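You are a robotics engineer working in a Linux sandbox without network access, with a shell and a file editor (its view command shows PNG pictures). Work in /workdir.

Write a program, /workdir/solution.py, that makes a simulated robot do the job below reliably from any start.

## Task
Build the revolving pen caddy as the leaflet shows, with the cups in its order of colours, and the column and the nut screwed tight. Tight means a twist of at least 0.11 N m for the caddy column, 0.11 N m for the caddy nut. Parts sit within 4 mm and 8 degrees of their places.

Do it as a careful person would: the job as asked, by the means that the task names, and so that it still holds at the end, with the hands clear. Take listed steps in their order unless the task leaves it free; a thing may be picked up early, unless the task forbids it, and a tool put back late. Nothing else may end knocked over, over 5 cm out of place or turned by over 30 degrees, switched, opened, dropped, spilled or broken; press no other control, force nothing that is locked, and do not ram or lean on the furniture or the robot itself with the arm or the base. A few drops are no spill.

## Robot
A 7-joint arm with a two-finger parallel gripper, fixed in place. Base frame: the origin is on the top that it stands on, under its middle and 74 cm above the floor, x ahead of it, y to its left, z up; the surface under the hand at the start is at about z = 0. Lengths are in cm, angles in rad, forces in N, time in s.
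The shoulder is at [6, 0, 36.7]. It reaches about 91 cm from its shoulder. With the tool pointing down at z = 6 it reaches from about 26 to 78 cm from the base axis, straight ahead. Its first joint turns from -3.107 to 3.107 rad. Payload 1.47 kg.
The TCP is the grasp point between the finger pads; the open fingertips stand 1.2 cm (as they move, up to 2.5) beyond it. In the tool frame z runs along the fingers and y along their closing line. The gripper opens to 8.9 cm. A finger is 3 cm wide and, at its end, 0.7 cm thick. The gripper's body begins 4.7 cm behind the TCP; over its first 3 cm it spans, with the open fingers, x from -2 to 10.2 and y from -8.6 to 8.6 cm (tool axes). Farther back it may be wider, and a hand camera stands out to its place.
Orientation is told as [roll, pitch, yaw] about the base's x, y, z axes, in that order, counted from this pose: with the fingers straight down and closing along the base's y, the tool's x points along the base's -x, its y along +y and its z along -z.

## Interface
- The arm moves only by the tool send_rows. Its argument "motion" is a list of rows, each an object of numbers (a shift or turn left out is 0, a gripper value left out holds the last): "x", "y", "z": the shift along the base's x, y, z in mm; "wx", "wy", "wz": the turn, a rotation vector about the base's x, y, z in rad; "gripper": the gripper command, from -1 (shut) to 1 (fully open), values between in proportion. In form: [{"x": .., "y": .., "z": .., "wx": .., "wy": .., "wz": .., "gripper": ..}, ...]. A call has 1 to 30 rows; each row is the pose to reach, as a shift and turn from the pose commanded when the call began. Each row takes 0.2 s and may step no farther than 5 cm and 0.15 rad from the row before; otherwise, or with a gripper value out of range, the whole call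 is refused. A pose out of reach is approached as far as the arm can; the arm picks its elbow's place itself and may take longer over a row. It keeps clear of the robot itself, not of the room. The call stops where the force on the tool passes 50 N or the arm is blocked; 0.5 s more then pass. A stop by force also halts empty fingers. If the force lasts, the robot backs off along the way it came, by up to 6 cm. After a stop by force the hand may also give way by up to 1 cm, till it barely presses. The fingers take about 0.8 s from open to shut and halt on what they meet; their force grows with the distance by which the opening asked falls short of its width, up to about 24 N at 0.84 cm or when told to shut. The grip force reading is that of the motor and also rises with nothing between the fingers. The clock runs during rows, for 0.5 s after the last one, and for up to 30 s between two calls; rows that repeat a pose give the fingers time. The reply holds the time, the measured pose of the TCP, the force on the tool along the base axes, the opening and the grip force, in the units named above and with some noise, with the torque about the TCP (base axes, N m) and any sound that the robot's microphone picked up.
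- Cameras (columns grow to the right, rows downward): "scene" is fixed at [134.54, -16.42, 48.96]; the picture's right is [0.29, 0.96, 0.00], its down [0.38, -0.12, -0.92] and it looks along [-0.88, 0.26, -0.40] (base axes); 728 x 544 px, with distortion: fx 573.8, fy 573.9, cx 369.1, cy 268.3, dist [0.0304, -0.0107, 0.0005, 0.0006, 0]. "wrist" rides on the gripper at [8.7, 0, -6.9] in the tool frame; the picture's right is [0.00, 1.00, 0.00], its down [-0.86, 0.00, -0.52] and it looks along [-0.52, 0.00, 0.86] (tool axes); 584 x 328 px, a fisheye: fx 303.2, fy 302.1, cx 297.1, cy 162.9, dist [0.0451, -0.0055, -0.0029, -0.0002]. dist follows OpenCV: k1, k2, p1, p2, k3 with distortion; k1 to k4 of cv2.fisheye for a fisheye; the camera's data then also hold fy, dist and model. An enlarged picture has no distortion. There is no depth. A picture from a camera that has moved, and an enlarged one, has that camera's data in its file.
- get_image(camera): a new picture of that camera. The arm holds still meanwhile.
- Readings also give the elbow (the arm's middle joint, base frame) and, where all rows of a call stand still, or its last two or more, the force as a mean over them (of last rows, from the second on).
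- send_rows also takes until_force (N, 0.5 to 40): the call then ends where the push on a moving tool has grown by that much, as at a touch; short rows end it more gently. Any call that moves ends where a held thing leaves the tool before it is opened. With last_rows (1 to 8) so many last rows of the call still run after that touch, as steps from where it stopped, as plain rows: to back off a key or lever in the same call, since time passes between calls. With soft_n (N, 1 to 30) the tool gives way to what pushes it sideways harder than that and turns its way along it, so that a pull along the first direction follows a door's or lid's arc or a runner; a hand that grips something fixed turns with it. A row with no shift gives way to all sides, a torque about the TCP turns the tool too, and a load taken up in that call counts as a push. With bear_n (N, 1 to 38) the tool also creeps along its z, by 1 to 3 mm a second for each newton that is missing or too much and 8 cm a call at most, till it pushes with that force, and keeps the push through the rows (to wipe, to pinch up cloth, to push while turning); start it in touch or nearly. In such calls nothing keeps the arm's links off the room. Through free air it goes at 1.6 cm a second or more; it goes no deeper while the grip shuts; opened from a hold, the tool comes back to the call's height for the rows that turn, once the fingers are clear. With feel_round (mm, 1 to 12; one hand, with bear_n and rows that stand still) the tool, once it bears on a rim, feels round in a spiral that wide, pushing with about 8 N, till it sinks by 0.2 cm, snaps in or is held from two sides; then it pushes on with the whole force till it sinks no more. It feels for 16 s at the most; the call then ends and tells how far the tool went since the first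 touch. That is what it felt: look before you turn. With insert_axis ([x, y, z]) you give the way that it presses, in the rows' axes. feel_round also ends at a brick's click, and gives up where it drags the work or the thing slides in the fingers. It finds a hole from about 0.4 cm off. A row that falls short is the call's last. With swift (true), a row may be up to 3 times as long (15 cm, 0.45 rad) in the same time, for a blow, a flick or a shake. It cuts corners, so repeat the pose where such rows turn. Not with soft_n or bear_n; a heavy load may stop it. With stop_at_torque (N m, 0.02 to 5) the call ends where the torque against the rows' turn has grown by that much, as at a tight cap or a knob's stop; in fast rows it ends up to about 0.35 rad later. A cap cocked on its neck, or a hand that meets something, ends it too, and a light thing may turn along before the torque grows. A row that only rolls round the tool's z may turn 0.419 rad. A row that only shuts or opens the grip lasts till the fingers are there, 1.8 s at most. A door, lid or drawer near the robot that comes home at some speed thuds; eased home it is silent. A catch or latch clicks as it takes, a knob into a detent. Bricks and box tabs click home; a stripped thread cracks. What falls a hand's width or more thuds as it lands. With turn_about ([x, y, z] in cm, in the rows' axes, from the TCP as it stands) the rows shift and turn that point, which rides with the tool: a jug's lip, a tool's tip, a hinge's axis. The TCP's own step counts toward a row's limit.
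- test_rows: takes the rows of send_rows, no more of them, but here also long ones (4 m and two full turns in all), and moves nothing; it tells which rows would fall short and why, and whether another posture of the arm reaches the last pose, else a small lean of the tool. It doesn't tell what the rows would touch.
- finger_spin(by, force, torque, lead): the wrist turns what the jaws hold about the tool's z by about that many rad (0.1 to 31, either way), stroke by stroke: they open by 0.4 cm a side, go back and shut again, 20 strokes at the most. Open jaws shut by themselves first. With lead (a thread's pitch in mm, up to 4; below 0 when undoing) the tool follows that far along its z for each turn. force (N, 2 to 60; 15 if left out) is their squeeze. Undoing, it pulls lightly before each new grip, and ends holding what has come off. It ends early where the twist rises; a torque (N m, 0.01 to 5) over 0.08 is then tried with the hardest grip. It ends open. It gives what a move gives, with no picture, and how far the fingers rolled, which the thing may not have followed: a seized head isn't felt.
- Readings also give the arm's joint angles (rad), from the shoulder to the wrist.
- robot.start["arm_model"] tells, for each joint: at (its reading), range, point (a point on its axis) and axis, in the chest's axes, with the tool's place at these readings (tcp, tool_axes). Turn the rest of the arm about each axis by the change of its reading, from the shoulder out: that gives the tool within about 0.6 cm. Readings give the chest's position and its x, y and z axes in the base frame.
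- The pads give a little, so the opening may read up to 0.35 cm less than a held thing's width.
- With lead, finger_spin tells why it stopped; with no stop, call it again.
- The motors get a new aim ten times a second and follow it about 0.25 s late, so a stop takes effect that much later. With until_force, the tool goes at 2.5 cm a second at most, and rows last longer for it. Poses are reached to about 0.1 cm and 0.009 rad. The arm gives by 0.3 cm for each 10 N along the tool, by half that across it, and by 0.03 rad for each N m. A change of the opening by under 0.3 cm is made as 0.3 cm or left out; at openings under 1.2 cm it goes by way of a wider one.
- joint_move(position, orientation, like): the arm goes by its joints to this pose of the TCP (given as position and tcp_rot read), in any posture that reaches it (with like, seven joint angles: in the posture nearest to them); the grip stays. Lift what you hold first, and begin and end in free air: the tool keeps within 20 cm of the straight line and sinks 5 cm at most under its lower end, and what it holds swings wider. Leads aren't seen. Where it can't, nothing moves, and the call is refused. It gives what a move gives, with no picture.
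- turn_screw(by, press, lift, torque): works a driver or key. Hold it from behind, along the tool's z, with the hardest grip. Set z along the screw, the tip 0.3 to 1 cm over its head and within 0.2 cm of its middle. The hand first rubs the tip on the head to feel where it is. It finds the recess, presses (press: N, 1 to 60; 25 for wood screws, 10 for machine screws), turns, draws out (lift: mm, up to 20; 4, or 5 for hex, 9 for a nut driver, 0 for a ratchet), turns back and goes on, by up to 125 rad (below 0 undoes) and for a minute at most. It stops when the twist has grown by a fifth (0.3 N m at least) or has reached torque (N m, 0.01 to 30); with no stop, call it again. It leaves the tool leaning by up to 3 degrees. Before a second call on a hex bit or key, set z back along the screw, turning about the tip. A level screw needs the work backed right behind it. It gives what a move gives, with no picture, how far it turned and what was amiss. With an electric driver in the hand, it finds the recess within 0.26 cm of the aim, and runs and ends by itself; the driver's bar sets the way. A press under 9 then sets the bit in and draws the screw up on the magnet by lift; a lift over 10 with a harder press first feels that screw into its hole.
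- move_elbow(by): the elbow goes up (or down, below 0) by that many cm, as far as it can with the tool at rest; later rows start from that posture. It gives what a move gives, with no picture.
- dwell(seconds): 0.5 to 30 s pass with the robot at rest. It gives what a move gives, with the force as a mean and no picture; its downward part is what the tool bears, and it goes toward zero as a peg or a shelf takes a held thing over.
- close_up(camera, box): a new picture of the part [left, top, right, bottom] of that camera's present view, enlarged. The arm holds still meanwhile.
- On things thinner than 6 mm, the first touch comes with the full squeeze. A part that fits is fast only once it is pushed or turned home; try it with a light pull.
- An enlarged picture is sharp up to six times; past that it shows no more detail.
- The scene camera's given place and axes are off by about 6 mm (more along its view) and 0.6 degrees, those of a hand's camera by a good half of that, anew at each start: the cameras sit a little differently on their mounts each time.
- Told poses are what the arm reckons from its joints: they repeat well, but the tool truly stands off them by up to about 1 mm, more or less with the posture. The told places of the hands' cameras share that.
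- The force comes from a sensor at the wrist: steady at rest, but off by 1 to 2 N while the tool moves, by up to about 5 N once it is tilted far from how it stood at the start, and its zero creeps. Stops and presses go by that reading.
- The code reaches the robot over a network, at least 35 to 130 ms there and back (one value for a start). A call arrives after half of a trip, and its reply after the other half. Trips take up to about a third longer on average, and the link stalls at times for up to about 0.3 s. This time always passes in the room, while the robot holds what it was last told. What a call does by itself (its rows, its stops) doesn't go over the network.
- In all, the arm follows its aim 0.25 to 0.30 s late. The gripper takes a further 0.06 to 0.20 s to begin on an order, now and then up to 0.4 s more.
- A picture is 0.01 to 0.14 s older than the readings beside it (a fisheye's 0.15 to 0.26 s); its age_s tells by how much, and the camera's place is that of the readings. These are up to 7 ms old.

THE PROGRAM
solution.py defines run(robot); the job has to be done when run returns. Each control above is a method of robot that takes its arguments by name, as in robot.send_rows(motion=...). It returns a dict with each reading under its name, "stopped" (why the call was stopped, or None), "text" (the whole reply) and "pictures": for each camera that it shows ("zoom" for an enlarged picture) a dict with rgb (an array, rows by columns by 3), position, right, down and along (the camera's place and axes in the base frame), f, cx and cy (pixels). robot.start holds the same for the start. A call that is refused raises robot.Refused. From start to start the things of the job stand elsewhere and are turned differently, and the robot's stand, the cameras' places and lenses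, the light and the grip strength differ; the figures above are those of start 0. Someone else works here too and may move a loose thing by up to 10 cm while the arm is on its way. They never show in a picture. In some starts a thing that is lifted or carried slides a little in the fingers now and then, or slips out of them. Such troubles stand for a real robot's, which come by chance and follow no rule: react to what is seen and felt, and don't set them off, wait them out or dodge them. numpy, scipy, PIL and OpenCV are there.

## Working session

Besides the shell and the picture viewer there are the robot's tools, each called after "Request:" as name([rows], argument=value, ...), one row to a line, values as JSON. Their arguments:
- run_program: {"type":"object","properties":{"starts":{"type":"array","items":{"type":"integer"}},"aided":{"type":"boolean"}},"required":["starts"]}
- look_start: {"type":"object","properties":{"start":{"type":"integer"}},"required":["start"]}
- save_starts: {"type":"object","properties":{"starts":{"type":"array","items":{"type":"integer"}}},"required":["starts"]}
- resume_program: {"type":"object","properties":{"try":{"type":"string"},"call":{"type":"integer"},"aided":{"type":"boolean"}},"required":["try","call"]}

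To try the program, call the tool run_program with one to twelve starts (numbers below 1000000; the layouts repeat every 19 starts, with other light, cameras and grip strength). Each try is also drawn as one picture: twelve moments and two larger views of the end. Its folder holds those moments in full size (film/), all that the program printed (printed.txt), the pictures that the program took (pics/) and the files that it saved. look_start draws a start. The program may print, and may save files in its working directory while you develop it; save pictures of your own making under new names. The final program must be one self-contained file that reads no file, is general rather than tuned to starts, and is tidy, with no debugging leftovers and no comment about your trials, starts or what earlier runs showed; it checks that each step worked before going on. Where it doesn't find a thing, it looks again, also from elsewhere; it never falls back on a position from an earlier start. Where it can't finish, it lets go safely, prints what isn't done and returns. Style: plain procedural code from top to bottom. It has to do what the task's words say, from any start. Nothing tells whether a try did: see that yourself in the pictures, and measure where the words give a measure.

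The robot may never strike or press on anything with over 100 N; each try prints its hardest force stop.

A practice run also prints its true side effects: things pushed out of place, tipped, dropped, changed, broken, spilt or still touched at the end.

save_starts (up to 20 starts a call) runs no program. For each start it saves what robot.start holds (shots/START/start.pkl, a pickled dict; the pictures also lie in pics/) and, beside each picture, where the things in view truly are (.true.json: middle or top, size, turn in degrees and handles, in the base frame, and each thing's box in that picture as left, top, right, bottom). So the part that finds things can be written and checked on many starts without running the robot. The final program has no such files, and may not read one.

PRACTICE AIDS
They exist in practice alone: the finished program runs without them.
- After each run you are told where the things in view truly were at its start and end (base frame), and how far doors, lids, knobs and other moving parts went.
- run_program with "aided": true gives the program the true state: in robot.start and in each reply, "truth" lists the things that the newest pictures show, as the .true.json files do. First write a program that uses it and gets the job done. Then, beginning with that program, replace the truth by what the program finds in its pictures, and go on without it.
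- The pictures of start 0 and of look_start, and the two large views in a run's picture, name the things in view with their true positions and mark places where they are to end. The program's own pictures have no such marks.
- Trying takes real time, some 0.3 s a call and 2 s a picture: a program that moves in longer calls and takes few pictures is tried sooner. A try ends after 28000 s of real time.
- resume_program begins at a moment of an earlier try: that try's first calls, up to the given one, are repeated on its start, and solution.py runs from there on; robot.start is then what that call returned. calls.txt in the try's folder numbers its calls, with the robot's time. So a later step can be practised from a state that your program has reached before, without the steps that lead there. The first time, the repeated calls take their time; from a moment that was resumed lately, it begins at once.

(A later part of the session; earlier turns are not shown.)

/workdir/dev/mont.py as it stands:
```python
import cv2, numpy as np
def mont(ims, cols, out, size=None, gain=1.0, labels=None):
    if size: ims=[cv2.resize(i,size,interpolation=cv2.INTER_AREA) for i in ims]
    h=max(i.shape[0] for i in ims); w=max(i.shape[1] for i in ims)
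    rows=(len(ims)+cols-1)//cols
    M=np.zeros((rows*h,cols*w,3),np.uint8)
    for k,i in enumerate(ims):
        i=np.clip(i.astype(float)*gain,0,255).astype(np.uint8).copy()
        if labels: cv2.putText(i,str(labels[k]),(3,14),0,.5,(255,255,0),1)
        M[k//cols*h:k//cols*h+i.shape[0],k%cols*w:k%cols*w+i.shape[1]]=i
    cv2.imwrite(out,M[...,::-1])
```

Request:
run_program(starts=[147,148,149,150,151,152,153,154,155,156,157])

```text
start 147: the program ran to its end; ended at 1028 s after 523 calls; force stops 0; side effects: none; picture: runs/029_start147/film.png
truly, at the start (base frame, cm): bearing ring middle [62.8, -52.2, 1.5], turned 140.0 degrees; large deck middle [41.7, -62.2, 2.5], turned 135.0 degrees; brass collar middle [52.1, -51.1, 1.4], turned -121.0 degrees; small deck middle [46.0, -43.8, 2.1], turned 135.0 degrees; red pen cup middle [29.4, -22.1, 4.9], turned -137.0 degrees; yellow pen cup middle [13.0, -31.3, 4.9], turned -121.0 degrees; green pen cup middle [33.0, -36.6, 4.9], turned -28.0 degrees; blue pen cup middle [0.4, -29.3, 4.9], turned 135.0 degrees; orange pen cup middle [22.5, -32.1, 4.9], turned 157.0 degrees; clip pot middle [40.0, -34.3, 2.4], turned 135.0 degrees; clip pot middle [37.0, -23.2, 1.9], turned 97.0 degrees; clip pot middle [19.5, -17.8, 2.4], turned -166.0 degrees; clip pot middle [8.1, -37.7, 2.4], turned 30.0 degrees; caddy column middle [18.7, -23.7, 6.8], turned 135.0 degrees; caddy nut middle [13.9, -22.8, 2.4], turned -132.0 degrees; leaflet middle [-14.6, -47.7, 13.3], turned 144.0 degrees
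truly, at the end (base frame, cm): large deck middle [25.8, -44.9, 5.3], turned 21.0 degrees; brass collar middle [25.8, -44.9, 7.4], turned -141.0 degrees; small deck middle [25.8, -44.9, 16.7], turned 153.0 degrees; red pen cup middle [32.5, -44.5, 8.3], turned 133.0 degrees; yellow pen cup middle [27.5, -38.5, 8.3], turned -115.0 degrees; green pen cup middle [20.3, -41.3, 8.3], turned 43.0 degrees; blue pen cup middle [20.7, -49.1, 8.3], turned 165.0 degrees; orange pen cup middle [28.3, -51.1, 8.3], turned 156.0 degrees; clip pot middle [29.1, -46.5, 17.6], turned 38.0 degrees; clip pot middle [27.5, -41.7, 17.6], turned 153.0 degrees; clip pot middle [24.2, -48.3, 17.6], turned 168.0 degrees; clip pot middle [22.5, -43.2, 17.6], turned 124.0 degrees; caddy column middle [25.8, -44.9, 13.5], turned 129.0 degrees; caddy nut middle [25.8, -44.9, 19.8], turned 122.0 degrees
Trying again: the fingers missed the yellow cup
The caddy is built.
done 16 calls 524 cpu 70

start 148: the program ran to its end; ended at 996 s after 477 calls; force stops 0; side effects: none; picture: runs/029_start148/film.png
truly, at the start (base frame, cm): bearing ring middle [76.5, 9.2, 1.5], turned 46.0 degrees; large deck middle [73.5, -4.5, 2.5], turned 180.0 degrees; brass collar middle [80.0, 19.2, 1.0], turned -95.0 degrees; small deck middle [63.3, 15.5, 2.1], turned 2.0 degrees; red pen cup middle [21.0, -2.0, 4.9], turned -180.0 degrees; yellow pen cup middle [30.0, -10.5, 4.9], turned 180.0 degrees; green pen cup middle [30.0, 15.3, 4.9], turned -89.0 degrees; blue pen cup middle [21.0, -10.5, 4.9], turned 180.0 degrees; orange pen cup middle [31.6, 0.5, 4.9], turned -26.0 degrees; clip pot middle [40.2, 9.7, 2.4], turned 37.0 degrees; clip pot middle [45.9, 9.4, 2.4], turned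 -95.0 degrees; clip pot middle [54.4, 8.4, 2.4], turned 180.0 degrees; clip pot middle [39.8, 3.7, 2.4], turned 14.0 degrees; caddy column middle [30.0, 6.5, 6.8], turned 180.0 degrees; caddy nut middle [21.0, 4.5, 2.4], turned 125.0 degrees; caddy kit board middle [50.0, 1.5, 1.5], turned 180.0 degrees
truly, at the end (base frame, cm): large deck middle [50.0, -3.5, 5.3], turned 160.0 degrees; brass collar middle [50.0, -3.5, 7.4], turned 91.0 degrees; small deck middle [50.0, -3.5, 16.7], turned -47.0 degrees; red pen cup middle [44.8, 0.6, 8.3], turned -90.0 degrees; yellow pen cup middle [44.5, -7.1, 8.3], turned -82.0 degrees; green pen cup middle [51.9, -9.9, 8.3], turned -169.0 degrees; blue pen cup middle [56.7, -3.8, 8.3], turned 150.0 degrees; orange pen cup middle [52.3, 2.7, 8.3], turned -18.0 degrees; clip pot middle [52.8, -1.0, 17.6], turned -73.0 degrees; clip pot middle [47.3, -6.0, 17.6], turned 163.0 degrees; clip pot middle [52.6, -6.2, 17.6], turned -112.0 degrees; clip pot middle [47.5, -0.8, 17.6], turned 6.0 degrees; caddy column middle [50.0, -3.5, 13.5], turned 164.0 degrees; caddy nut middle [50.0, -3.5, 19.8], turned -179.0 degrees
Trying again: the large deck is not in the fingers
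The caddy is built.
done 16 calls 478 cpu 81

start 149: the program ran to its end; ended at 1554 s after 857 calls; force stops 0; side effects: none; picture: runs/029_start149/film.png
truly, at the start (base frame, cm): bearing ring middle [52.0, -15.3, 1.5], turned 12.0 degrees; large deck middle [35.0, -21.5, 2.5], turned -92.0 degrees; brass collar middle [52.2, -22.0, 1.4], turned 135.0 degrees; small deck middle [46.5, -3.5, 2.1], turned 90.0 degrees; red pen cup middle [42.1, 39.3, 4.9], turned 59.0 degrees; yellow pen cup middle [48.9, 19.7, 4.9], turned -77.0 degrees; green pen cup middle [47.5, 28.9, 4.9], turned -59.0 degrees; blue pen cup middle [24.5, 39.0, 4.9], turned 90.0 degrees; orange pen cup middle [42.3, 12.2, 4.9], turned -169.0 degrees; clip pot middle [35.6, 31.8, 2.4], turned 106.0 degrees; clip pot middle [33.1, 22.5, 2.4], turned 73.0 degrees; clip pot middle [50.9, 12.7, 2.4], turned 39.0 degrees; clip pot middle [54.8, 5.3, 1.9], turned 171.0 degrees; caddy column middle [41.5, 30.0, 6.8], turned 90.0 degrees; caddy nut middle [42.5, 18.8, 2.4], turned 146.0 degrees; caddy foot middle [31.5, 10.0, 5.0], turned 90.0 degrees
truly, at the end (base frame, cm): large deck middle [31.6, 10.0, 5.3], turned -36.0 degrees; small deck middle [31.6, 10.0, 16.7], turned 153.0 degrees; red pen cup middle [27.7, 4.7, 8.3], turned -66.0 degrees; yellow pen cup middle [35.4, 4.7, 8.3], turned -134.0 degrees; green pen cup middle [37.9, 12.1, 8.3], turned 12.0 degrees; blue pen cup middle [31.6, 16.7, 8.3], turned 57.0 degrees; orange pen cup middle [25.4, 12.0, 8.3], turned -172.0 degrees; clip pot middle [33.3, 13.3, 17.6], turned 120.0 degrees; clip pot middle [34.9, 8.3, 17.6], turned -6.0 degrees; clip pot middle [29.9, 6.7, 17.6], turned -17.0 degrees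; clip pot middle [54.7, 5.3, 1.5], turned 169.0 degrees; caddy column middle [31.6, 10.0, 13.5], turned 70.0 degrees; caddy nut middle [31.6, 10.0, 19.8], turned 169.0 degrees; caddy foot middle [31.6, 10.0, 5.0], turned 90.0 degrees; caddy kit board middle [36.5, 10.0, 1.5], turned 90.0 degrees
Trying again: the pot is not to be found
Trying again: the pot is not to be found
Trying again: the pot is not to be found
Trying again: the pot is not to be found
Trying again: the pot is not to be found
Trying again: the pot is not to be found
Trying again: the pot is not to be found
Trying again: the pot is not to be found
RuntimeError('dev limit')
done 15 calls 858 cpu 133

start 150: the program ran to its end; ended at 1050 s after 515 calls; force stops 0; side effects: none; picture: runs/029_start150/film.png
truly, at the start (base frame, cm): bearing ring middle [75.4, 18.9, 1.2], turned 5.0 degrees; large deck middle [73.5, -4.5, 2.5], turned 180.0 degrees; brass collar middle [76.0, 10.7, 1.4], turned 38.0 degrees; small deck middle [61.5, 14.8, 2.1], turned -48.0 degrees; red pen cup middle [18.4, 0.9, 4.9], turned 63.0 degrees; yellow pen cup middle [38.8, -3.3, 4.9], turned -29.0 degrees; green pen cup middle [27.4, 15.2, 4.9], turned 172.0 degrees; blue pen cup middle [21.0, -10.5, 4.9], turned 180.0 degrees; orange pen cup middle [25.6, -4.1, 4.9], turned -180.0 degrees; clip pot middle [34.0, 17.7, 2.4], turned 79.0 degrees; clip pot middle [45.8, 14.0, 2.4], turned 180.0 degrees; clip pot middle [40.6, 17.6, 2.4], turned 48.0 degrees; clip pot middle [40.0, 6.8, 2.4], turned 22.0 degrees; caddy column middle [30.0, 6.5, 6.8], turned 180.0 degrees; caddy nut middle [20.3, 12.9, 2.4], turned -60.0 degrees; caddy foot middle [50.0, -3.5, 5.0], turned 180.0 degrees
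truly, at the end (base frame, cm): large deck middle [50.0, -3.5, 5.3], turned -132.0 degrees; brass collar middle [50.0, -3.5, 7.4], turned 22.0 degrees; small deck middle [50.0, -3.5, 16.7], turned -52.0 degrees; red pen cup middle [44.3, -6.8, 8.3], turned 97.0 degrees; yellow pen cup middle [51.4, -9.9, 8.3], turned -109.0 degrees; green pen cup middle [56.7, -4.2, 8.3], turned 121.0 degrees; blue pen cup middle [52.7, 2.5, 8.3], turned -141.0 degrees; orange pen cup middle [45.0, 0.8, 8.3], turned -50.0 degrees; clip pot middle [52.3, -6.4, 17.6], turned 125.0 degrees; clip pot middle [47.7, -0.5, 17.6], turned -109.0 degrees; clip pot middle [52.9, -1.2, 17.6], turned -38.0 degrees; clip pot middle [47.1, -5.8, 17.6], turned -38.0 degrees; caddy column middle [50.0, -3.5, 13.5], turned 163.0 degrees; caddy nut middle [50.0, -3.5, 19.8], turned 124.0 degrees
The caddy is built.
done 16 calls 516 cpu 94

start 151: the program ran to its end; ended at 1114 s after 518 calls; force stops 0; side effects: none; picture: runs/029_start151/film.png
truly, at the start (base frame, cm): bearing ring middle [46.9, -15.7, 1.5], turned -24.0 degrees; large deck middle [25.5, -13.5, 2.5], turned 90.0 degrees; brass collar middle [46.4, -24.6, 1.1], turned 122.0 degrees; small deck middle [41.5, -3.5, 2.1], turned 90.0 degrees; red pen cup middle [49.9, 50.5, 2.4], turned 5.0 degrees; yellow pen cup middle [37.3, 7.2, 4.9], turned -141.0 degrees; green pen cup middle [27.0, 34.6, 4.9], turned -82.0 degrees; blue pen cup middle [19.5, 39.0, 4.9], turned 90.0 degrees; orange pen cup middle [29.3, 26.9, 4.9], turned 40.0 degrees; clip pot middle [46.0, 21.5, 2.4], turned -25.0 degrees; clip pot middle [21.3, 24.2, 2.4], turned 14.0 degrees; clip pot middle [38.5, 15.2, 2.4], turned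 -57.0 degrees; clip pot middle [38.1, 36.7, 2.4], turned -102.0 degrees; caddy column middle [36.5, 30.0, 6.8], turned 90.0 degrees; caddy nut middle [28.2, 44.6, 1.7], turned 90.0 degrees; caddy kit board middle [31.5, 10.0, 1.5], turned 90.0 degrees
truly, at the end (base frame, cm): large deck middle [26.5, 10.0, 5.3], turned 119.0 degrees; brass collar middle [26.5, 10.0, 7.4], turned 56.0 degrees; small deck middle [26.5, 10.0, 16.7], turned 153.0 degrees; red pen cup middle [20.0, 10.9, 8.3], turned 73.0 degrees; yellow pen cup middle [23.7, 4.0, 8.3], turned 140.0 degrees; green pen cup middle [31.3, 5.5, 8.3], turned -83.0 degrees; blue pen cup middle [32.4, 13.1, 8.3], turned 29.0 degrees; orange pen cup middle [25.3, 16.5, 8.3], turned 59.0 degrees; clip pot middle [28.2, 13.3, 17.6], turned -24.0 degrees; clip pot middle [29.9, 8.4, 17.6], turned -101.0 degrees; clip pot middle [24.9, 6.7, 17.6], turned 7.0 degrees; clip pot middle [23.2, 11.7, 17.6], turned -27.0 degrees; caddy column middle [26.5, 10.0, 13.5], turned 72.0 degrees; caddy nut middle [26.5, 10.0, 19.8], turned -98.0 degrees
The caddy is built.
done 16 calls 519 cpu 113

start 152: the program ran to its end; ended at 1283 s after 691 calls; force stops 0; side effects: none; picture: runs/029_start152/film.png
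truly, at the start (base frame, cm): bearing ring middle [49.8, 1.1, 1.5], turned 2.0 degrees; large deck middle [26.5, 14.5, 2.5], turned 0.0 degrees; brass collar middle [25.8, 0.1, 1.4], turned -91.0 degrees; small deck middle [36.5, -1.5, 2.1], turned 0.0 degrees; red pen cup middle [70.6, 17.0, 4.9], turned -125.0 degrees; yellow pen cup middle [52.9, -5.8, 4.9], turned -32.0 degrees; green pen cup middle [82.7, -3.7, 4.9], turned 72.0 degrees; blue pen cup middle [79.0, 20.5, 4.9], turned 0.0 degrees; orange pen cup middle [79.8, 4.4, 4.9], turned -138.0 degrees; clip pot middle [62.5, 14.3, 2.4], turned 128.0 degrees; clip pot middle [40.5, 10.0, 2.4], turned -87.0 degrees; clip pot middle [64.2, -9.6, 1.9], turned 150.0 degrees; clip pot middle [65.3, 2.5, 2.4], turned 139.0 degrees; caddy column middle [70.0, 3.5, 6.8], turned 0.0 degrees; caddy nut middle [57.7, 3.5, 2.4], turned -131.0 degrees; caddy foot middle [50.0, 13.5, 5.0], turned 0.0 degrees
truly, at the end (base frame, cm): large deck middle [50.0, 13.5, 5.3], turned 39.0 degrees; brass collar middle [50.0, 13.4, 7.4], turned -175.0 degrees; small deck middle [50.0, 13.5, 16.7], turned 62.0 degrees; red pen cup middle [43.6, 15.2, 8.3], turned 166.0 degrees; yellow pen cup middle [46.4, 7.9, 8.3], turned 41.0 degrees; green pen cup middle [54.1, 8.3, 8.3], turned 176.0 degrees; blue pen cup middle [56.2, 15.8, 8.3], turned -124.0 degrees; orange pen cup middle [49.7, 20.1, 8.3], turned 141.0 degrees; clip pot middle [53.3, 11.7, 17.6], turned 137.0 degrees; clip pot middle [48.3, 10.2, 17.6], turned -128.0 degrees; clip pot middle [64.2, -9.8, 1.9], turned 149.0 degrees; clip pot middle [51.8, 16.8, 17.6], turned -160.0 degrees; caddy column middle [50.0, 13.5, 13.5], turned -64.0 degrees; caddy nut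 middle [50.0, 13.5, 19.8], turned -86.0 degrees; caddy foot middle [50.0, 13.5, 5.0], turned 0.0 degrees; caddy kit board middle [50.0, 8.5, 1.5], turned 0.0 degrees
Trying again: the pot is not to be found
Trying again: the pot is not to be found
Trying again: the pot is not to be found
Trying again: the pot is not to be found
Trying again: the pot is not to be found
Trying again: the pot is not to be found
Trying again: the pot can be neither gripped nor pushed
Trying again: the pot can be neither gripped nor pushed
RuntimeError('dev limit')
done 15 calls 692 cpu 97

start 153: the program ran to its end; ended at 1120 s after 542 calls; force stops 0; side effects: none; picture: runs/029_start153/film.png
truly, at the start (base frame, cm): bearing ring middle [52.1, -14.4, 1.5], turned -99.0 degrees; large deck middle [30.5, -13.5, 2.5], turned 90.0 degrees; brass collar middle [52.5, -22.8, 1.4], turned 37.0 degrees; small deck middle [46.5, -3.5, 2.1], turned 90.0 degrees; red pen cup middle [33.0, 39.0, 4.9], turned 90.0 degrees; yellow pen cup middle [40.4, 23.9, 4.9], turned -89.0 degrees; green pen cup middle [43.9, 50.0, 2.4], turned -2.0 degrees; blue pen cup middle [24.5, 39.0, 4.9], turned 90.0 degrees; orange pen cup middle [34.7, 31.9, 4.9], turned 147.0 degrees; clip pot middle [51.4, 33.9, 2.4], turned -98.0 degrees; clip pot middle [45.4, 5.5, 2.4], turned 8.0 degrees; clip pot middle [31.8, 46.2, 1.5], turned -109.0 degrees; clip pot middle [25.8, 19.7, 2.4], turned 111.0 degrees; caddy column middle [41.5, 30.0, 6.8], turned 90.0 degrees; caddy nut middle [26.8, 26.6, 2.4], turned 159.0 degrees; caddy foot middle [31.5, 10.0, 5.0], turned 90.0 degrees
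truly, at the end (base frame, cm): large deck middle [31.5, 10.0, 5.3], turned 109.0 degrees; brass collar middle [31.5, 10.0, 7.4], turned 82.0 degrees; small deck middle [31.5, 10.0, 16.7], turned 159.0 degrees; red pen cup middle [25.2, 11.9, 8.3], turned 38.0 degrees; yellow pen cup middle [27.7, 4.6, 8.3], turned 154.0 degrees; green pen cup middle [35.5, 4.7, 8.3], turned -37.0 degrees; blue pen cup middle [37.8, 12.2, 8.3], turned 65.0 degrees; orange pen cup middle [31.4, 16.7, 8.3], turned 148.0 degrees; clip pot middle [32.8, 13.5, 17.6], turned -49.0 degrees; clip pot middle [35.0, 8.7, 17.6], turned 91.0 degrees; clip pot middle [30.2, 6.6, 17.6], turned 114.0 degrees; clip pot middle [28.0, 11.4, 17.6], turned 179.0 degrees; caddy column middle [31.5, 10.0, 13.5], turned 166.0 degrees; caddy nut middle [31.5, 10.0, 19.8], turned -25.0 degrees
The caddy is built.
done 16 calls 543 cpu 89

start 154: the program ran to its end; ended at 1403 s after 780 calls; force stops 0; side effects: none; picture: runs/029_start154/film.png
truly, at the start (base frame, cm): bearing ring middle [38.7, -14.5, 1.5], turned 98.0 degrees; large deck middle [25.5, -13.5, 2.5], turned 90.0 degrees; brass collar middle [48.8, -23.9, 1.0], turned -86.0 degrees; small deck middle [41.5, -3.5, 2.1], turned 90.0 degrees; red pen cup middle [43.9, 39.3, 4.9], turned -63.0 degrees; yellow pen cup middle [17.3, 31.4, 4.9], turned 16.0 degrees; green pen cup middle [27.8, 39.3, 4.9], turned 169.0 degrees; blue pen cup middle [19.5, 39.0, 4.9], turned 90.0 degrees; orange pen cup middle [26.8, 30.9, 4.9], turned -173.0 degrees; clip pot middle [38.7, 23.7, 2.4], turned -121.0 degrees; clip pot middle [49.4, 21.7, 1.9], turned -95.0 degrees; clip pot middle [29.9, 22.2, 2.4], turned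 108.0 degrees; clip pot middle [42.8, 32.6, 2.4], turned 150.0 degrees; caddy column middle [36.5, 30.0, 6.8], turned 90.0 degrees; caddy nut middle [21.9, 23.9, 2.4], turned 124.0 degrees; caddy foot middle [26.5, 10.0, 5.0], turned 90.0 degrees
truly, at the end (base frame, cm): large deck middle [26.5, 10.0, 5.3], turned -174.0 degrees; small deck middle [26.5, 10.0, 16.7], turned 161.0 degrees; red pen cup middle [23.2, 4.3, 8.3], turned 27.0 degrees; yellow pen cup middle [30.9, 5.0, 8.3], turned -81.0 degrees; green pen cup middle [32.6, 12.6, 8.3], turned -179.0 degrees; blue pen cup middle [25.9, 16.6, 8.3], turned 41.0 degrees; orange pen cup middle [20.1, 11.3, 8.3], turned 142.0 degrees; clip pot middle [27.8, 13.5, 17.6], turned -76.0 degrees; clip pot middle [49.6, 21.7, 1.9], turned -96.0 degrees; clip pot middle [30.0, 8.8, 17.6], turned 161.0 degrees; clip pot middle [25.3, 6.5, 17.6], turned -167.0 degrees; caddy column middle [26.5, 10.0, 13.5], turned 78.0 degrees; caddy nut middle [26.5, 10.0, 19.8], turned -140.0 degrees; caddy foot middle [26.5, 10.0, 5.0], turned 90.0 degrees; caddy kit board middle [31.5, 10.0, 1.5], turned 90.0 degrees
Trying again: the pot is not in the fingers
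Trying again: the pot is not to be found
Trying again: the pot is not to be found
Trying again: the pot is not to be found
Trying again: the pot is not to be found
Trying again: the pot is not to be found
Trying again: the pot is not to be found
Trying again: the pot is not to be found
RuntimeError('dev limit')
done 15 calls 781 cpu 160

start 155: the program ran to its end; ended at 1189 s after 607 calls; force stops 0; side effects: none; picture: runs/029_start155/film.png
truly, at the start (base frame, cm): bearing ring middle [33.2, -0.2, 1.5], turned -105.0 degrees; large deck middle [35.4, -13.5, 2.5], turned 90.0 degrees; brass collar middle [55.6, -12.5, 1.4], turned 140.0 degrees; small deck middle [51.4, -3.5, 2.1], turned 90.0 degrees; red pen cup middle [39.9, 22.1, 4.9], turned 14.0 degrees; yellow pen cup middle [52.5, 6.5, 4.9], turned 102.0 degrees; green pen cup middle [46.3, 50.3, 2.4], turned 173.0 degrees; blue pen cup middle [29.4, 39.0, 4.9], turned 90.0 degrees; orange pen cup middle [48.7, 13.9, 4.9], turned 34.0 degrees; clip pot middle [46.2, 22.3, 2.4], turned 0.0 degrees; clip pot middle [56.8, 16.4, 2.4], turned -87.0 degrees; clip pot middle [38.4, 34.6, 2.4], turned 51.0 degrees; clip pot middle [39.1, 0.5, 2.4], turned -91.0 degrees; caddy column middle [46.4, 30.0, 6.8], turned 90.0 degrees; caddy nut middle [33.0, 25.3, 2.4], turned 65.0 degrees; caddy kit board middle [41.4, 10.0, 1.5], turned 90.0 degrees
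truly, at the end (base frame, cm): large deck middle [36.5, 9.9, 5.3], turned 109.0 degrees; brass collar middle [36.5, 9.9, 7.4], turned 174.0 degrees; small deck middle [36.5, 9.9, 16.7], turned 152.0 degrees; red pen cup middle [30.2, 11.9, 8.3], turned -69.0 degrees; yellow pen cup middle [32.7, 4.6, 8.3], turned -169.0 degrees; green pen cup middle [40.4, 4.5, 8.3], turned 89.0 degrees; blue pen cup middle [42.8, 12.0, 8.3], turned 82.0 degrees; orange pen cup middle [36.4, 16.5, 8.3], turned 45.0 degrees; clip pot middle [38.2, 13.3, 17.6], turned 30.0 degrees; clip pot middle [39.8, 8.3, 17.6], turned 1.0 degrees; clip pot middle [34.8, 6.7, 17.6], turned -71.0 degrees; clip pot middle [33.2, 11.7, 17.6], turned 1.0 degrees; caddy column middle [36.5, 9.9, 13.5], turned -25.0 degrees; caddy nut middle [36.5, 9.9, 19.8], turned -119.0 degrees
Trying again: the nut is not in the fingers
The caddy is built.
done 16 calls 608 cpu 97

start 156: the program ran to its end; ended at 1140 s after 536 calls; force stops 0; side effects: none; picture: runs/029_start156/film.png
truly, at the start (base frame, cm): bearing ring middle [45.5, -16.8, 1.5], turned 126.0 degrees; large deck middle [25.5, -13.5, 2.5], turned 90.0 degrees; brass collar middle [44.2, -24.5, 1.2], turned 107.0 degrees; small deck middle [41.5, -3.5, 2.1], turned 90.0 degrees; red pen cup middle [23.3, 20.9, 4.9], turned 72.0 degrees; yellow pen cup middle [44.2, 21.4, 4.9], turned 98.0 degrees; green pen cup middle [46.4, 43.3, 4.9], turned 93.0 degrees; blue pen cup middle [19.5, 39.0, 4.9], turned 90.0 degrees; orange pen cup middle [28.6, 38.3, 4.9], turned 140.0 degrees; clip pot middle [38.1, 20.3, 2.4], turned -6.0 degrees; clip pot middle [38.5, 13.2, 2.4], turned 155.0 degrees; clip pot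 middle [38.5, 40.7, 2.4], turned 152.0 degrees; clip pot middle [40.9, 28.2, 2.4], turned 179.0 degrees; caddy column middle [36.5, 30.0, 6.8], turned 90.0 degrees; caddy nut middle [38.0, 34.3, 2.4], turned -161.0 degrees; caddy kit board middle [31.5, 10.0, 1.5], turned 90.0 degrees
truly, at the end (base frame, cm): large deck middle [26.5, 10.0, 5.3], turned 118.0 degrees; brass collar middle [26.5, 10.0, 7.4], turned 42.0 degrees; small deck middle [26.5, 10.0, 16.7], turned 154.0 degrees; red pen cup middle [20.0, 10.9, 8.3], turned 43.0 degrees; yellow pen cup middle [23.7, 4.1, 8.3], turned -17.0 degrees; green pen cup middle [31.3, 5.5, 8.3], turned 109.0 degrees; blue pen cup middle [32.4, 13.2, 8.3], turned 42.0 degrees; orange pen cup middle [25.3, 16.6, 8.3], turned 126.0 degrees; clip pot middle [29.8, 8.4, 17.6], turned -95.0 degrees; clip pot middle [24.9, 6.7, 17.6], turned -164.0 degrees; clip pot middle [28.2, 13.4, 17.6], turned 171.0 degrees; clip pot middle [23.2, 11.6, 17.6], turned 167.0 degrees; caddy column middle [26.5, 10.0, 13.5], turned 72.0 degrees; caddy nut middle [26.5, 10.0, 19.8], turned 128.0 degrees
Trying again: the fingers missed the collar
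The caddy is built.
done 16 calls 537 cpu 147

start 157: the program ran to its end; ended at 1140 s after 579 calls; force stops 0; side effects: none; picture: runs/029_start157/film.png
truly, at the start (base frame, cm): bearing ring middle [51.6, 24.7, 1.2], turned 40.0 degrees; large deck middle [34.6, 8.5, 2.5], turned 135.0 degrees; brass collar middle [23.5, 16.3, 1.4], turned 7.0 degrees; small deck middle [38.9, 26.9, 2.1], turned 135.0 degrees; red pen cup middle [16.9, 43.1, 4.9], turned 66.0 degrees; yellow pen cup middle [6.5, 43.8, 4.9], turned 14.0 degrees; green pen cup middle [1.3, 50.6, 4.9], turned 2.0 degrees; blue pen cup middle [-6.7, 41.4, 4.9], turned 135.0 degrees; orange pen cup middle [8.7, 31.2, 4.9], turned -64.0 degrees; clip pot middle [13.9, 60.3, 2.4], turned -41.0 degrees; clip pot middle [34.2, 43.0, 1.9], turned 69.0 degrees; clip pot middle [33.1, 34.1, 2.4], turned 35.0 degrees; clip pot middle [24.7, 38.3, 2.4], turned 134.0 degrees; caddy column middle [11.6, 47.0, 6.8], turned 135.0 degrees; caddy nut middle [16.3, 52.8, 2.4], turned -161.0 degrees; caddy foot middle [18.7, 25.8, 5.0], turned 135.0 degrees
truly, at the end (base frame, cm): large deck middle [21.7, 28.9, 5.3], turned 154.0 degrees; brass collar middle [21.7, 28.9, 7.4], turned 29.0 degrees; small deck middle [21.7, 28.9, 16.7], turned -154.0 degrees; red pen cup middle [17.0, 33.5, 8.3], turned -18.0 degrees; yellow pen cup middle [15.8, 25.9, 8.3], turned -61.0 degrees; green pen cup middle [22.8, 22.4, 8.3], turned -11.0 degrees; blue pen cup middle [28.3, 28.0, 8.3], turned 66.0 degrees; orange pen cup middle [24.6, 34.9, 8.3], turned -95.0 degrees; clip pot middle [25.0, 30.6, 17.6], turned -24.0 degrees; clip pot middle [18.4, 27.3, 17.6], turned -5.0 degrees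; clip pot middle [20.0, 32.3, 17.6], turned -36.0 degrees; clip pot middle [23.3, 25.6, 17.6], turned -170.0 degrees; caddy column middle [21.7, 28.9, 13.5], turned 123.0 degrees; caddy nut middle [21.7, 28.9, 19.8], turned -140.0 degrees
Trying again: the move was stopped: the held thing left the tool; the commanded pose is now the measured one
The caddy is built.
done 16 calls 580 cpu 74
```

```bash
cd /workdir && for s in 149 152 154; do echo == $s; grep -n -E "survey|inspect|TROUBLE|push" runs/029_start$s/events.txt | head -24 | cut -c1-190; done; cat dev/base.py
```

```text
== 149
1:  41 inspect green cup p[50.19 30.64  0.79] t25 -> green cup p[47.53 28.87  0.88] t0
2:  47 inspect red cup p[42.15 39.25  0.9 ] t0 -> red cup p[42.13 39.29  0.91] t0
3:  72 survey 14 missing [('pot', 'teal')]
9:  99 inspect pot p[33.28 22.69  0.38] t7 -> pot p[33.16 22.49  0.87] t0
15: 126 inspect nut p[41.02 19.87  2.51] t89 -> nut p[40.85 19.58  2.39] t90
55: 248 inspect nut p[43.7  23.04  2.42] t90 -> nut p[43.8  22.65  2.33] t90
63: 280 inspect pot p[51.17 12.5   0.75] t8 -> pot p[50.97 12.61  0.91] t0
151: 546 TROUBLE the pot is not to be found
153: 570 inspect pot p[ 0.18 52.59  1.62] t88 -> None
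154: 595 survey 0 missing [('pot', 'teal')]
156: 598 TROUBLE the pot is not to be found
158: 636 survey 0 missing [('pot', 'teal')]
160: 640 TROUBLE the pot is not to be found
162: 663 inspect pot p[ 0.93 54.29  0.  ] t0 -> None
163: 688 survey 0 missing [('pot', 'teal')]
165: 691 TROUBLE the pot is not to be found
167: 729 survey 0 missing [('pot', 'teal')]
169: 733 TROUBLE the pot is not to be found
171: 771 survey 0 missing [('pot', 'teal')]
173: 774 TROUBLE the pot is not to be found
175: 812 survey 0 missing [('pot', 'teal')]
177: 816 TROUBLE the pot is not to be found
179: 854 survey 0 missing [('pot', 'teal')]
181: 857 TROUBLE the pot is not to be found
== 152
1:  59 survey 14 missing [('pot', 'teal')]
7:  86 inspect nut p[56.7   2.14  2.27] t91 -> nut p[56.24  2.29  2.31] t90
129: 453 TROUBLE the pot is not to be found
131: 490 survey 0 missing [('pot', 'teal')]
133: 493 TROUBLE the pot is not to be found
135: 530 survey 0 missing [('pot', 'teal')]
137: 533 TROUBLE the pot is not to be found
139: 570 survey 0 missing [('pot', 'teal')]
141: 573 TROUBLE the pot is not to be found
143: 610 survey 0 missing [('pot', 'teal')]
145: 613 TROUBLE the pot is not to be found
147: 650 survey 0 missing [('pot', 'teal')]
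149: 653 TROUBLE the pot is not to be found
151: 672 inspect pot p[64.36 -8.95  0.53] t26 -> pot p[64.15 -9.24  0.43] t19
152: 672 survey 1 missing []
154: 675 TROUBLE there is no way to grip the pot
155: 675 TROUBLE there is no way to grip the pot
156: 675 push_clear pot p[64.15 -9.24  0.43] t19 False [52.19 13.51 35.48]
157: 675 push_clear pot p[64.15 -9.24  0.43] t19 False [52.19 13.51 35.48]
158: 675 TROUBLE the pot can be neither gripped nor pushed
160: 688 survey 1 missing []
162: 691 TROUBLE there is no way to grip the pot
163: 691 TROUBLE there is no way to grip the pot
164: 691 push_clear pot p[64.15 -9.24  0.43] t19 False [47.92 13.53 35.45]
== 154
1:  44 inspect collar p[ 48.69 -24.43   0.01] t0 -> collar p[ 48.55 -23.95   0.57] t24
2:  69 survey 14 missing [('pot', 'teal')]
37: 172 inspect nut p[21.26 25.67  2.57] t92 -> nut p[20.91 25.48  2.38] t93
91: 346 inspect nut p[ 38.46 -19.5    2.42] t90 -> nut p[ 38.51 -19.47   2.32] t88
113: 409 TROUBLE the pot is not in the fingers
115: 447 survey 3 missing [('pot', 'teal')]
133: 506 inspect pot p[43.02 32.46  0.87] t8 -> pot p[42.76 32.47  0.85] t0
142: 529 TROUBLE the pot is not to be found
144: 567 survey 0 missing [('pot', 'teal')]
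146: 570 TROUBLE the pot is not to be found
148: 608 survey 0 missing [('pot', 'teal')]
150: 612 TROUBLE the pot is not to be found
152: 650 survey 0 missing [('pot', 'teal')]
154: 654 TROUBLE the pot is not to be found
156: 692 survey 0 missing [('pot', 'teal')]
158: 696 TROUBLE the pot is not to be found
160: 734 survey 0 missing [('pot', 'teal')]
162: 738 TROUBLE the pot is not to be found
164: 776 survey 0 missing [('pot', 'teal')]
166: 780 TROUBLE the pot is not to be found
178:    if _n[0] > _MAX_TROUBLES: raise RuntimeError('dev limit')
import os; os.environ["OPENBLAS_NUM_THREADS"]="1"
import pickle, sys, json, glob, time, os, warnings
sys.path.insert(0,'/workdir/dev')
from mont import mont
for f in sorted(glob.glob('/workdir/src/[a-z]_*.py')): exec(compile(open(f).read(), f, 'exec'))
np.set_printoptions(precision=2, suppress=True, linewidth=170)
class Fake:
    class Refused(Exception): pass
def start_of(s):
    r = Fake(); r.start = pickle.load(open(f'/workdir/shots/{s}/start.pkl','rb')); begin(r); return r.start
def truth_of(s):
    T=[]
    for f in glob.glob(f'/workdir/shots/{s}/pics/*scene*.true.json'):
        d=json.load(open(f)); T+= d if isinstance(d,list) else d.get('things',d)
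    return T
def true_board(T):
    col=[t for t in T if t['name']=='caddy column'][0]; u=turn(UP,np.radians(col['yaw']))
    return np.array(col['centre'])*[1,1,0]-u@[20,-5,0], u
def old_view(p, opening=0.0):
    A=np.array([p['right'],p['down'],p['along']]); S['R']=A.T@CAMERA_AXES; S['p']=p['position']-S['R']@CAMERA_AT; S['opening']=opening
    return view_of(p)
NAMES={'caddy foot':('foot','dark'),'bearing ring':('ring','blue'),'large deck':('large deck','white'),'small deck':('small deck','white'),'brass collar':('collar','brass'),'caddy column':('column','steel'),'caddy nut':('nut','dark'),'clip pot':('pot','teal')}
for c in 'blue green yellow red orange'.split(): NAMES[c+' pen cup']=('cup',c)
def true_parts(T):
    out=[]
    for t in T:
        if t['name'] not in NAMES: continue
        sh,col=NAMES[t['name']]
        if any(o['shape']==sh and np.linalg.norm(o['c']-t['centre'])<.5 for o in out): continue
        h=max(r[4] for r in SHAPES[sh])
        out.append(dict(shape=sh,colour=col,c=np.array(t['centre']),p=np.array(t['centre'])-h/2*UP,a=UP.copy(),spin=np.radians(t['yaw']),tilt=t.get('tilt',0),yaw=t['yaw']))
    return out
def draw(view, parts, gain=1.5, scale=1, others=None):
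    im=np.clip(view['rgb']*gain,0,255).astype(np.uint8)
    im=cv2.resize(im,None,fx=scale,fy=scale,interpolation=cv2.INTER_CUBIC)
    for part in parts:
        P=edges_of(part,camera_of(view)[0],np.zeros((0,8)) if others is None else others)[0]
        for u in (pixels(view,P)+.5)*scale-.5:
            if np.abs(u).max()<5000: cv2.circle(im,(int(u[0]*16),int(u[1]*16)),12,(255,0,255),-1,cv2.LINE_AA,4)
    return im
def plot(X, m=None, u=None, k=2.5):
    im=np.full((int(150*k),int(140*k),3),255,np.uint8)
    f=lambda p:(int((p[0]+40)*k),int((80-p[1])*k))
    cv2.rectangle(im,f((-14,-14)),f((14,21)),(150,150,150),1)
    if m is not None:
        for b in m+board_rim()[0]@u.T: cv2.circle(im,f(b),1,(0,0,0),-1)
    for x in X:
        c=cv2.applyColorMap(np.uint8([[np.clip(x[2]/30*255,0,255)]]),cv2.COLORMAP_JET)[0,0][::-1]
        cv2.circle(im,f(x),2,tuple(int(v) for v in c),-1)
    cv2.rectangle(im,(0,0),(im.shape[1]-1,20),(0,0,0),-1)
    return im
def load(d):
    log, marks = pickle.load(open(f'/workdir/runs/{d}/log.pkl','rb'))
    for _,_,r,_ in log:
        if isinstance(r,dict):
            for p in r.get('pictures',{}).values(): p['rgb']=cv2.imdecode(p['rgb'],1)
    return log, marks
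def load_views(d):
    log, marks = load(d); r=Fake(); r.start=log[0][2]; begin(r); V={}; T=[]
    for k,(n,kw,r,_) in enumerate(log):
        if not isinstance(r,dict): continue
        if 'position' in r: note(r)
        T+=r.get('truth',[])
        if n in('get_image','close_up'): V[k+1]=view_of(list(r['pictures'].values())[0])
    survey=[v for k,v in V.items() if k<=marks[0][0]]
    groups={}
    for m in marks[1:]: groups.setdefault(m[1],(m[2],[]))[1].append(V[m[0]])
    return survey, groups, T
def load2(d):
    """loads a run with snapshots; returns log; at(k) restores the state at picture call k and gives its view"""
    global LOG,SNAP,PICS,GRID
    d=glob.glob(f'/workdir/runs/{d}')[0]
    LOG,SNAP,GRID=pickle.load(open(d+'/log2.pkl','rb'))
    files=sorted((f for f in glob.glob(d+'/pics/*.png') if not os.path.basename(f).startswith('000')),key=lambda f:int(os.path.basename(f).split('_')[0]))
    PICS=dict(zip(sorted(SNAP),files)); assert len(files)==len(SNAP),(len(files),len(SNAP))
    r=Fake(); r.start=LOG[0][2]; begin(r); S['clutter']=np.float64(GRID); return LOG
def at(k):
    k=max(j for j in SNAP if j<=k); S.update({a:(b.copy() if hasattr(b,'copy') else b) for a,b in SNAP[k].items()})
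    p=dict(list(LOG[k][2]['pictures'].values())[0],rgb=cv2.imread(PICS[k])[...,::-1].copy()); return view_of(p)
def truth_at(k):
    k=max(j for j in SNAP if j<=k); return LOG[k][2].get('truth',[])
def brief(p): return '%s p%s a%s s%.2f'%(name_of(p),p['p'],p['a'],p.get('spin',0)) if p else None
```

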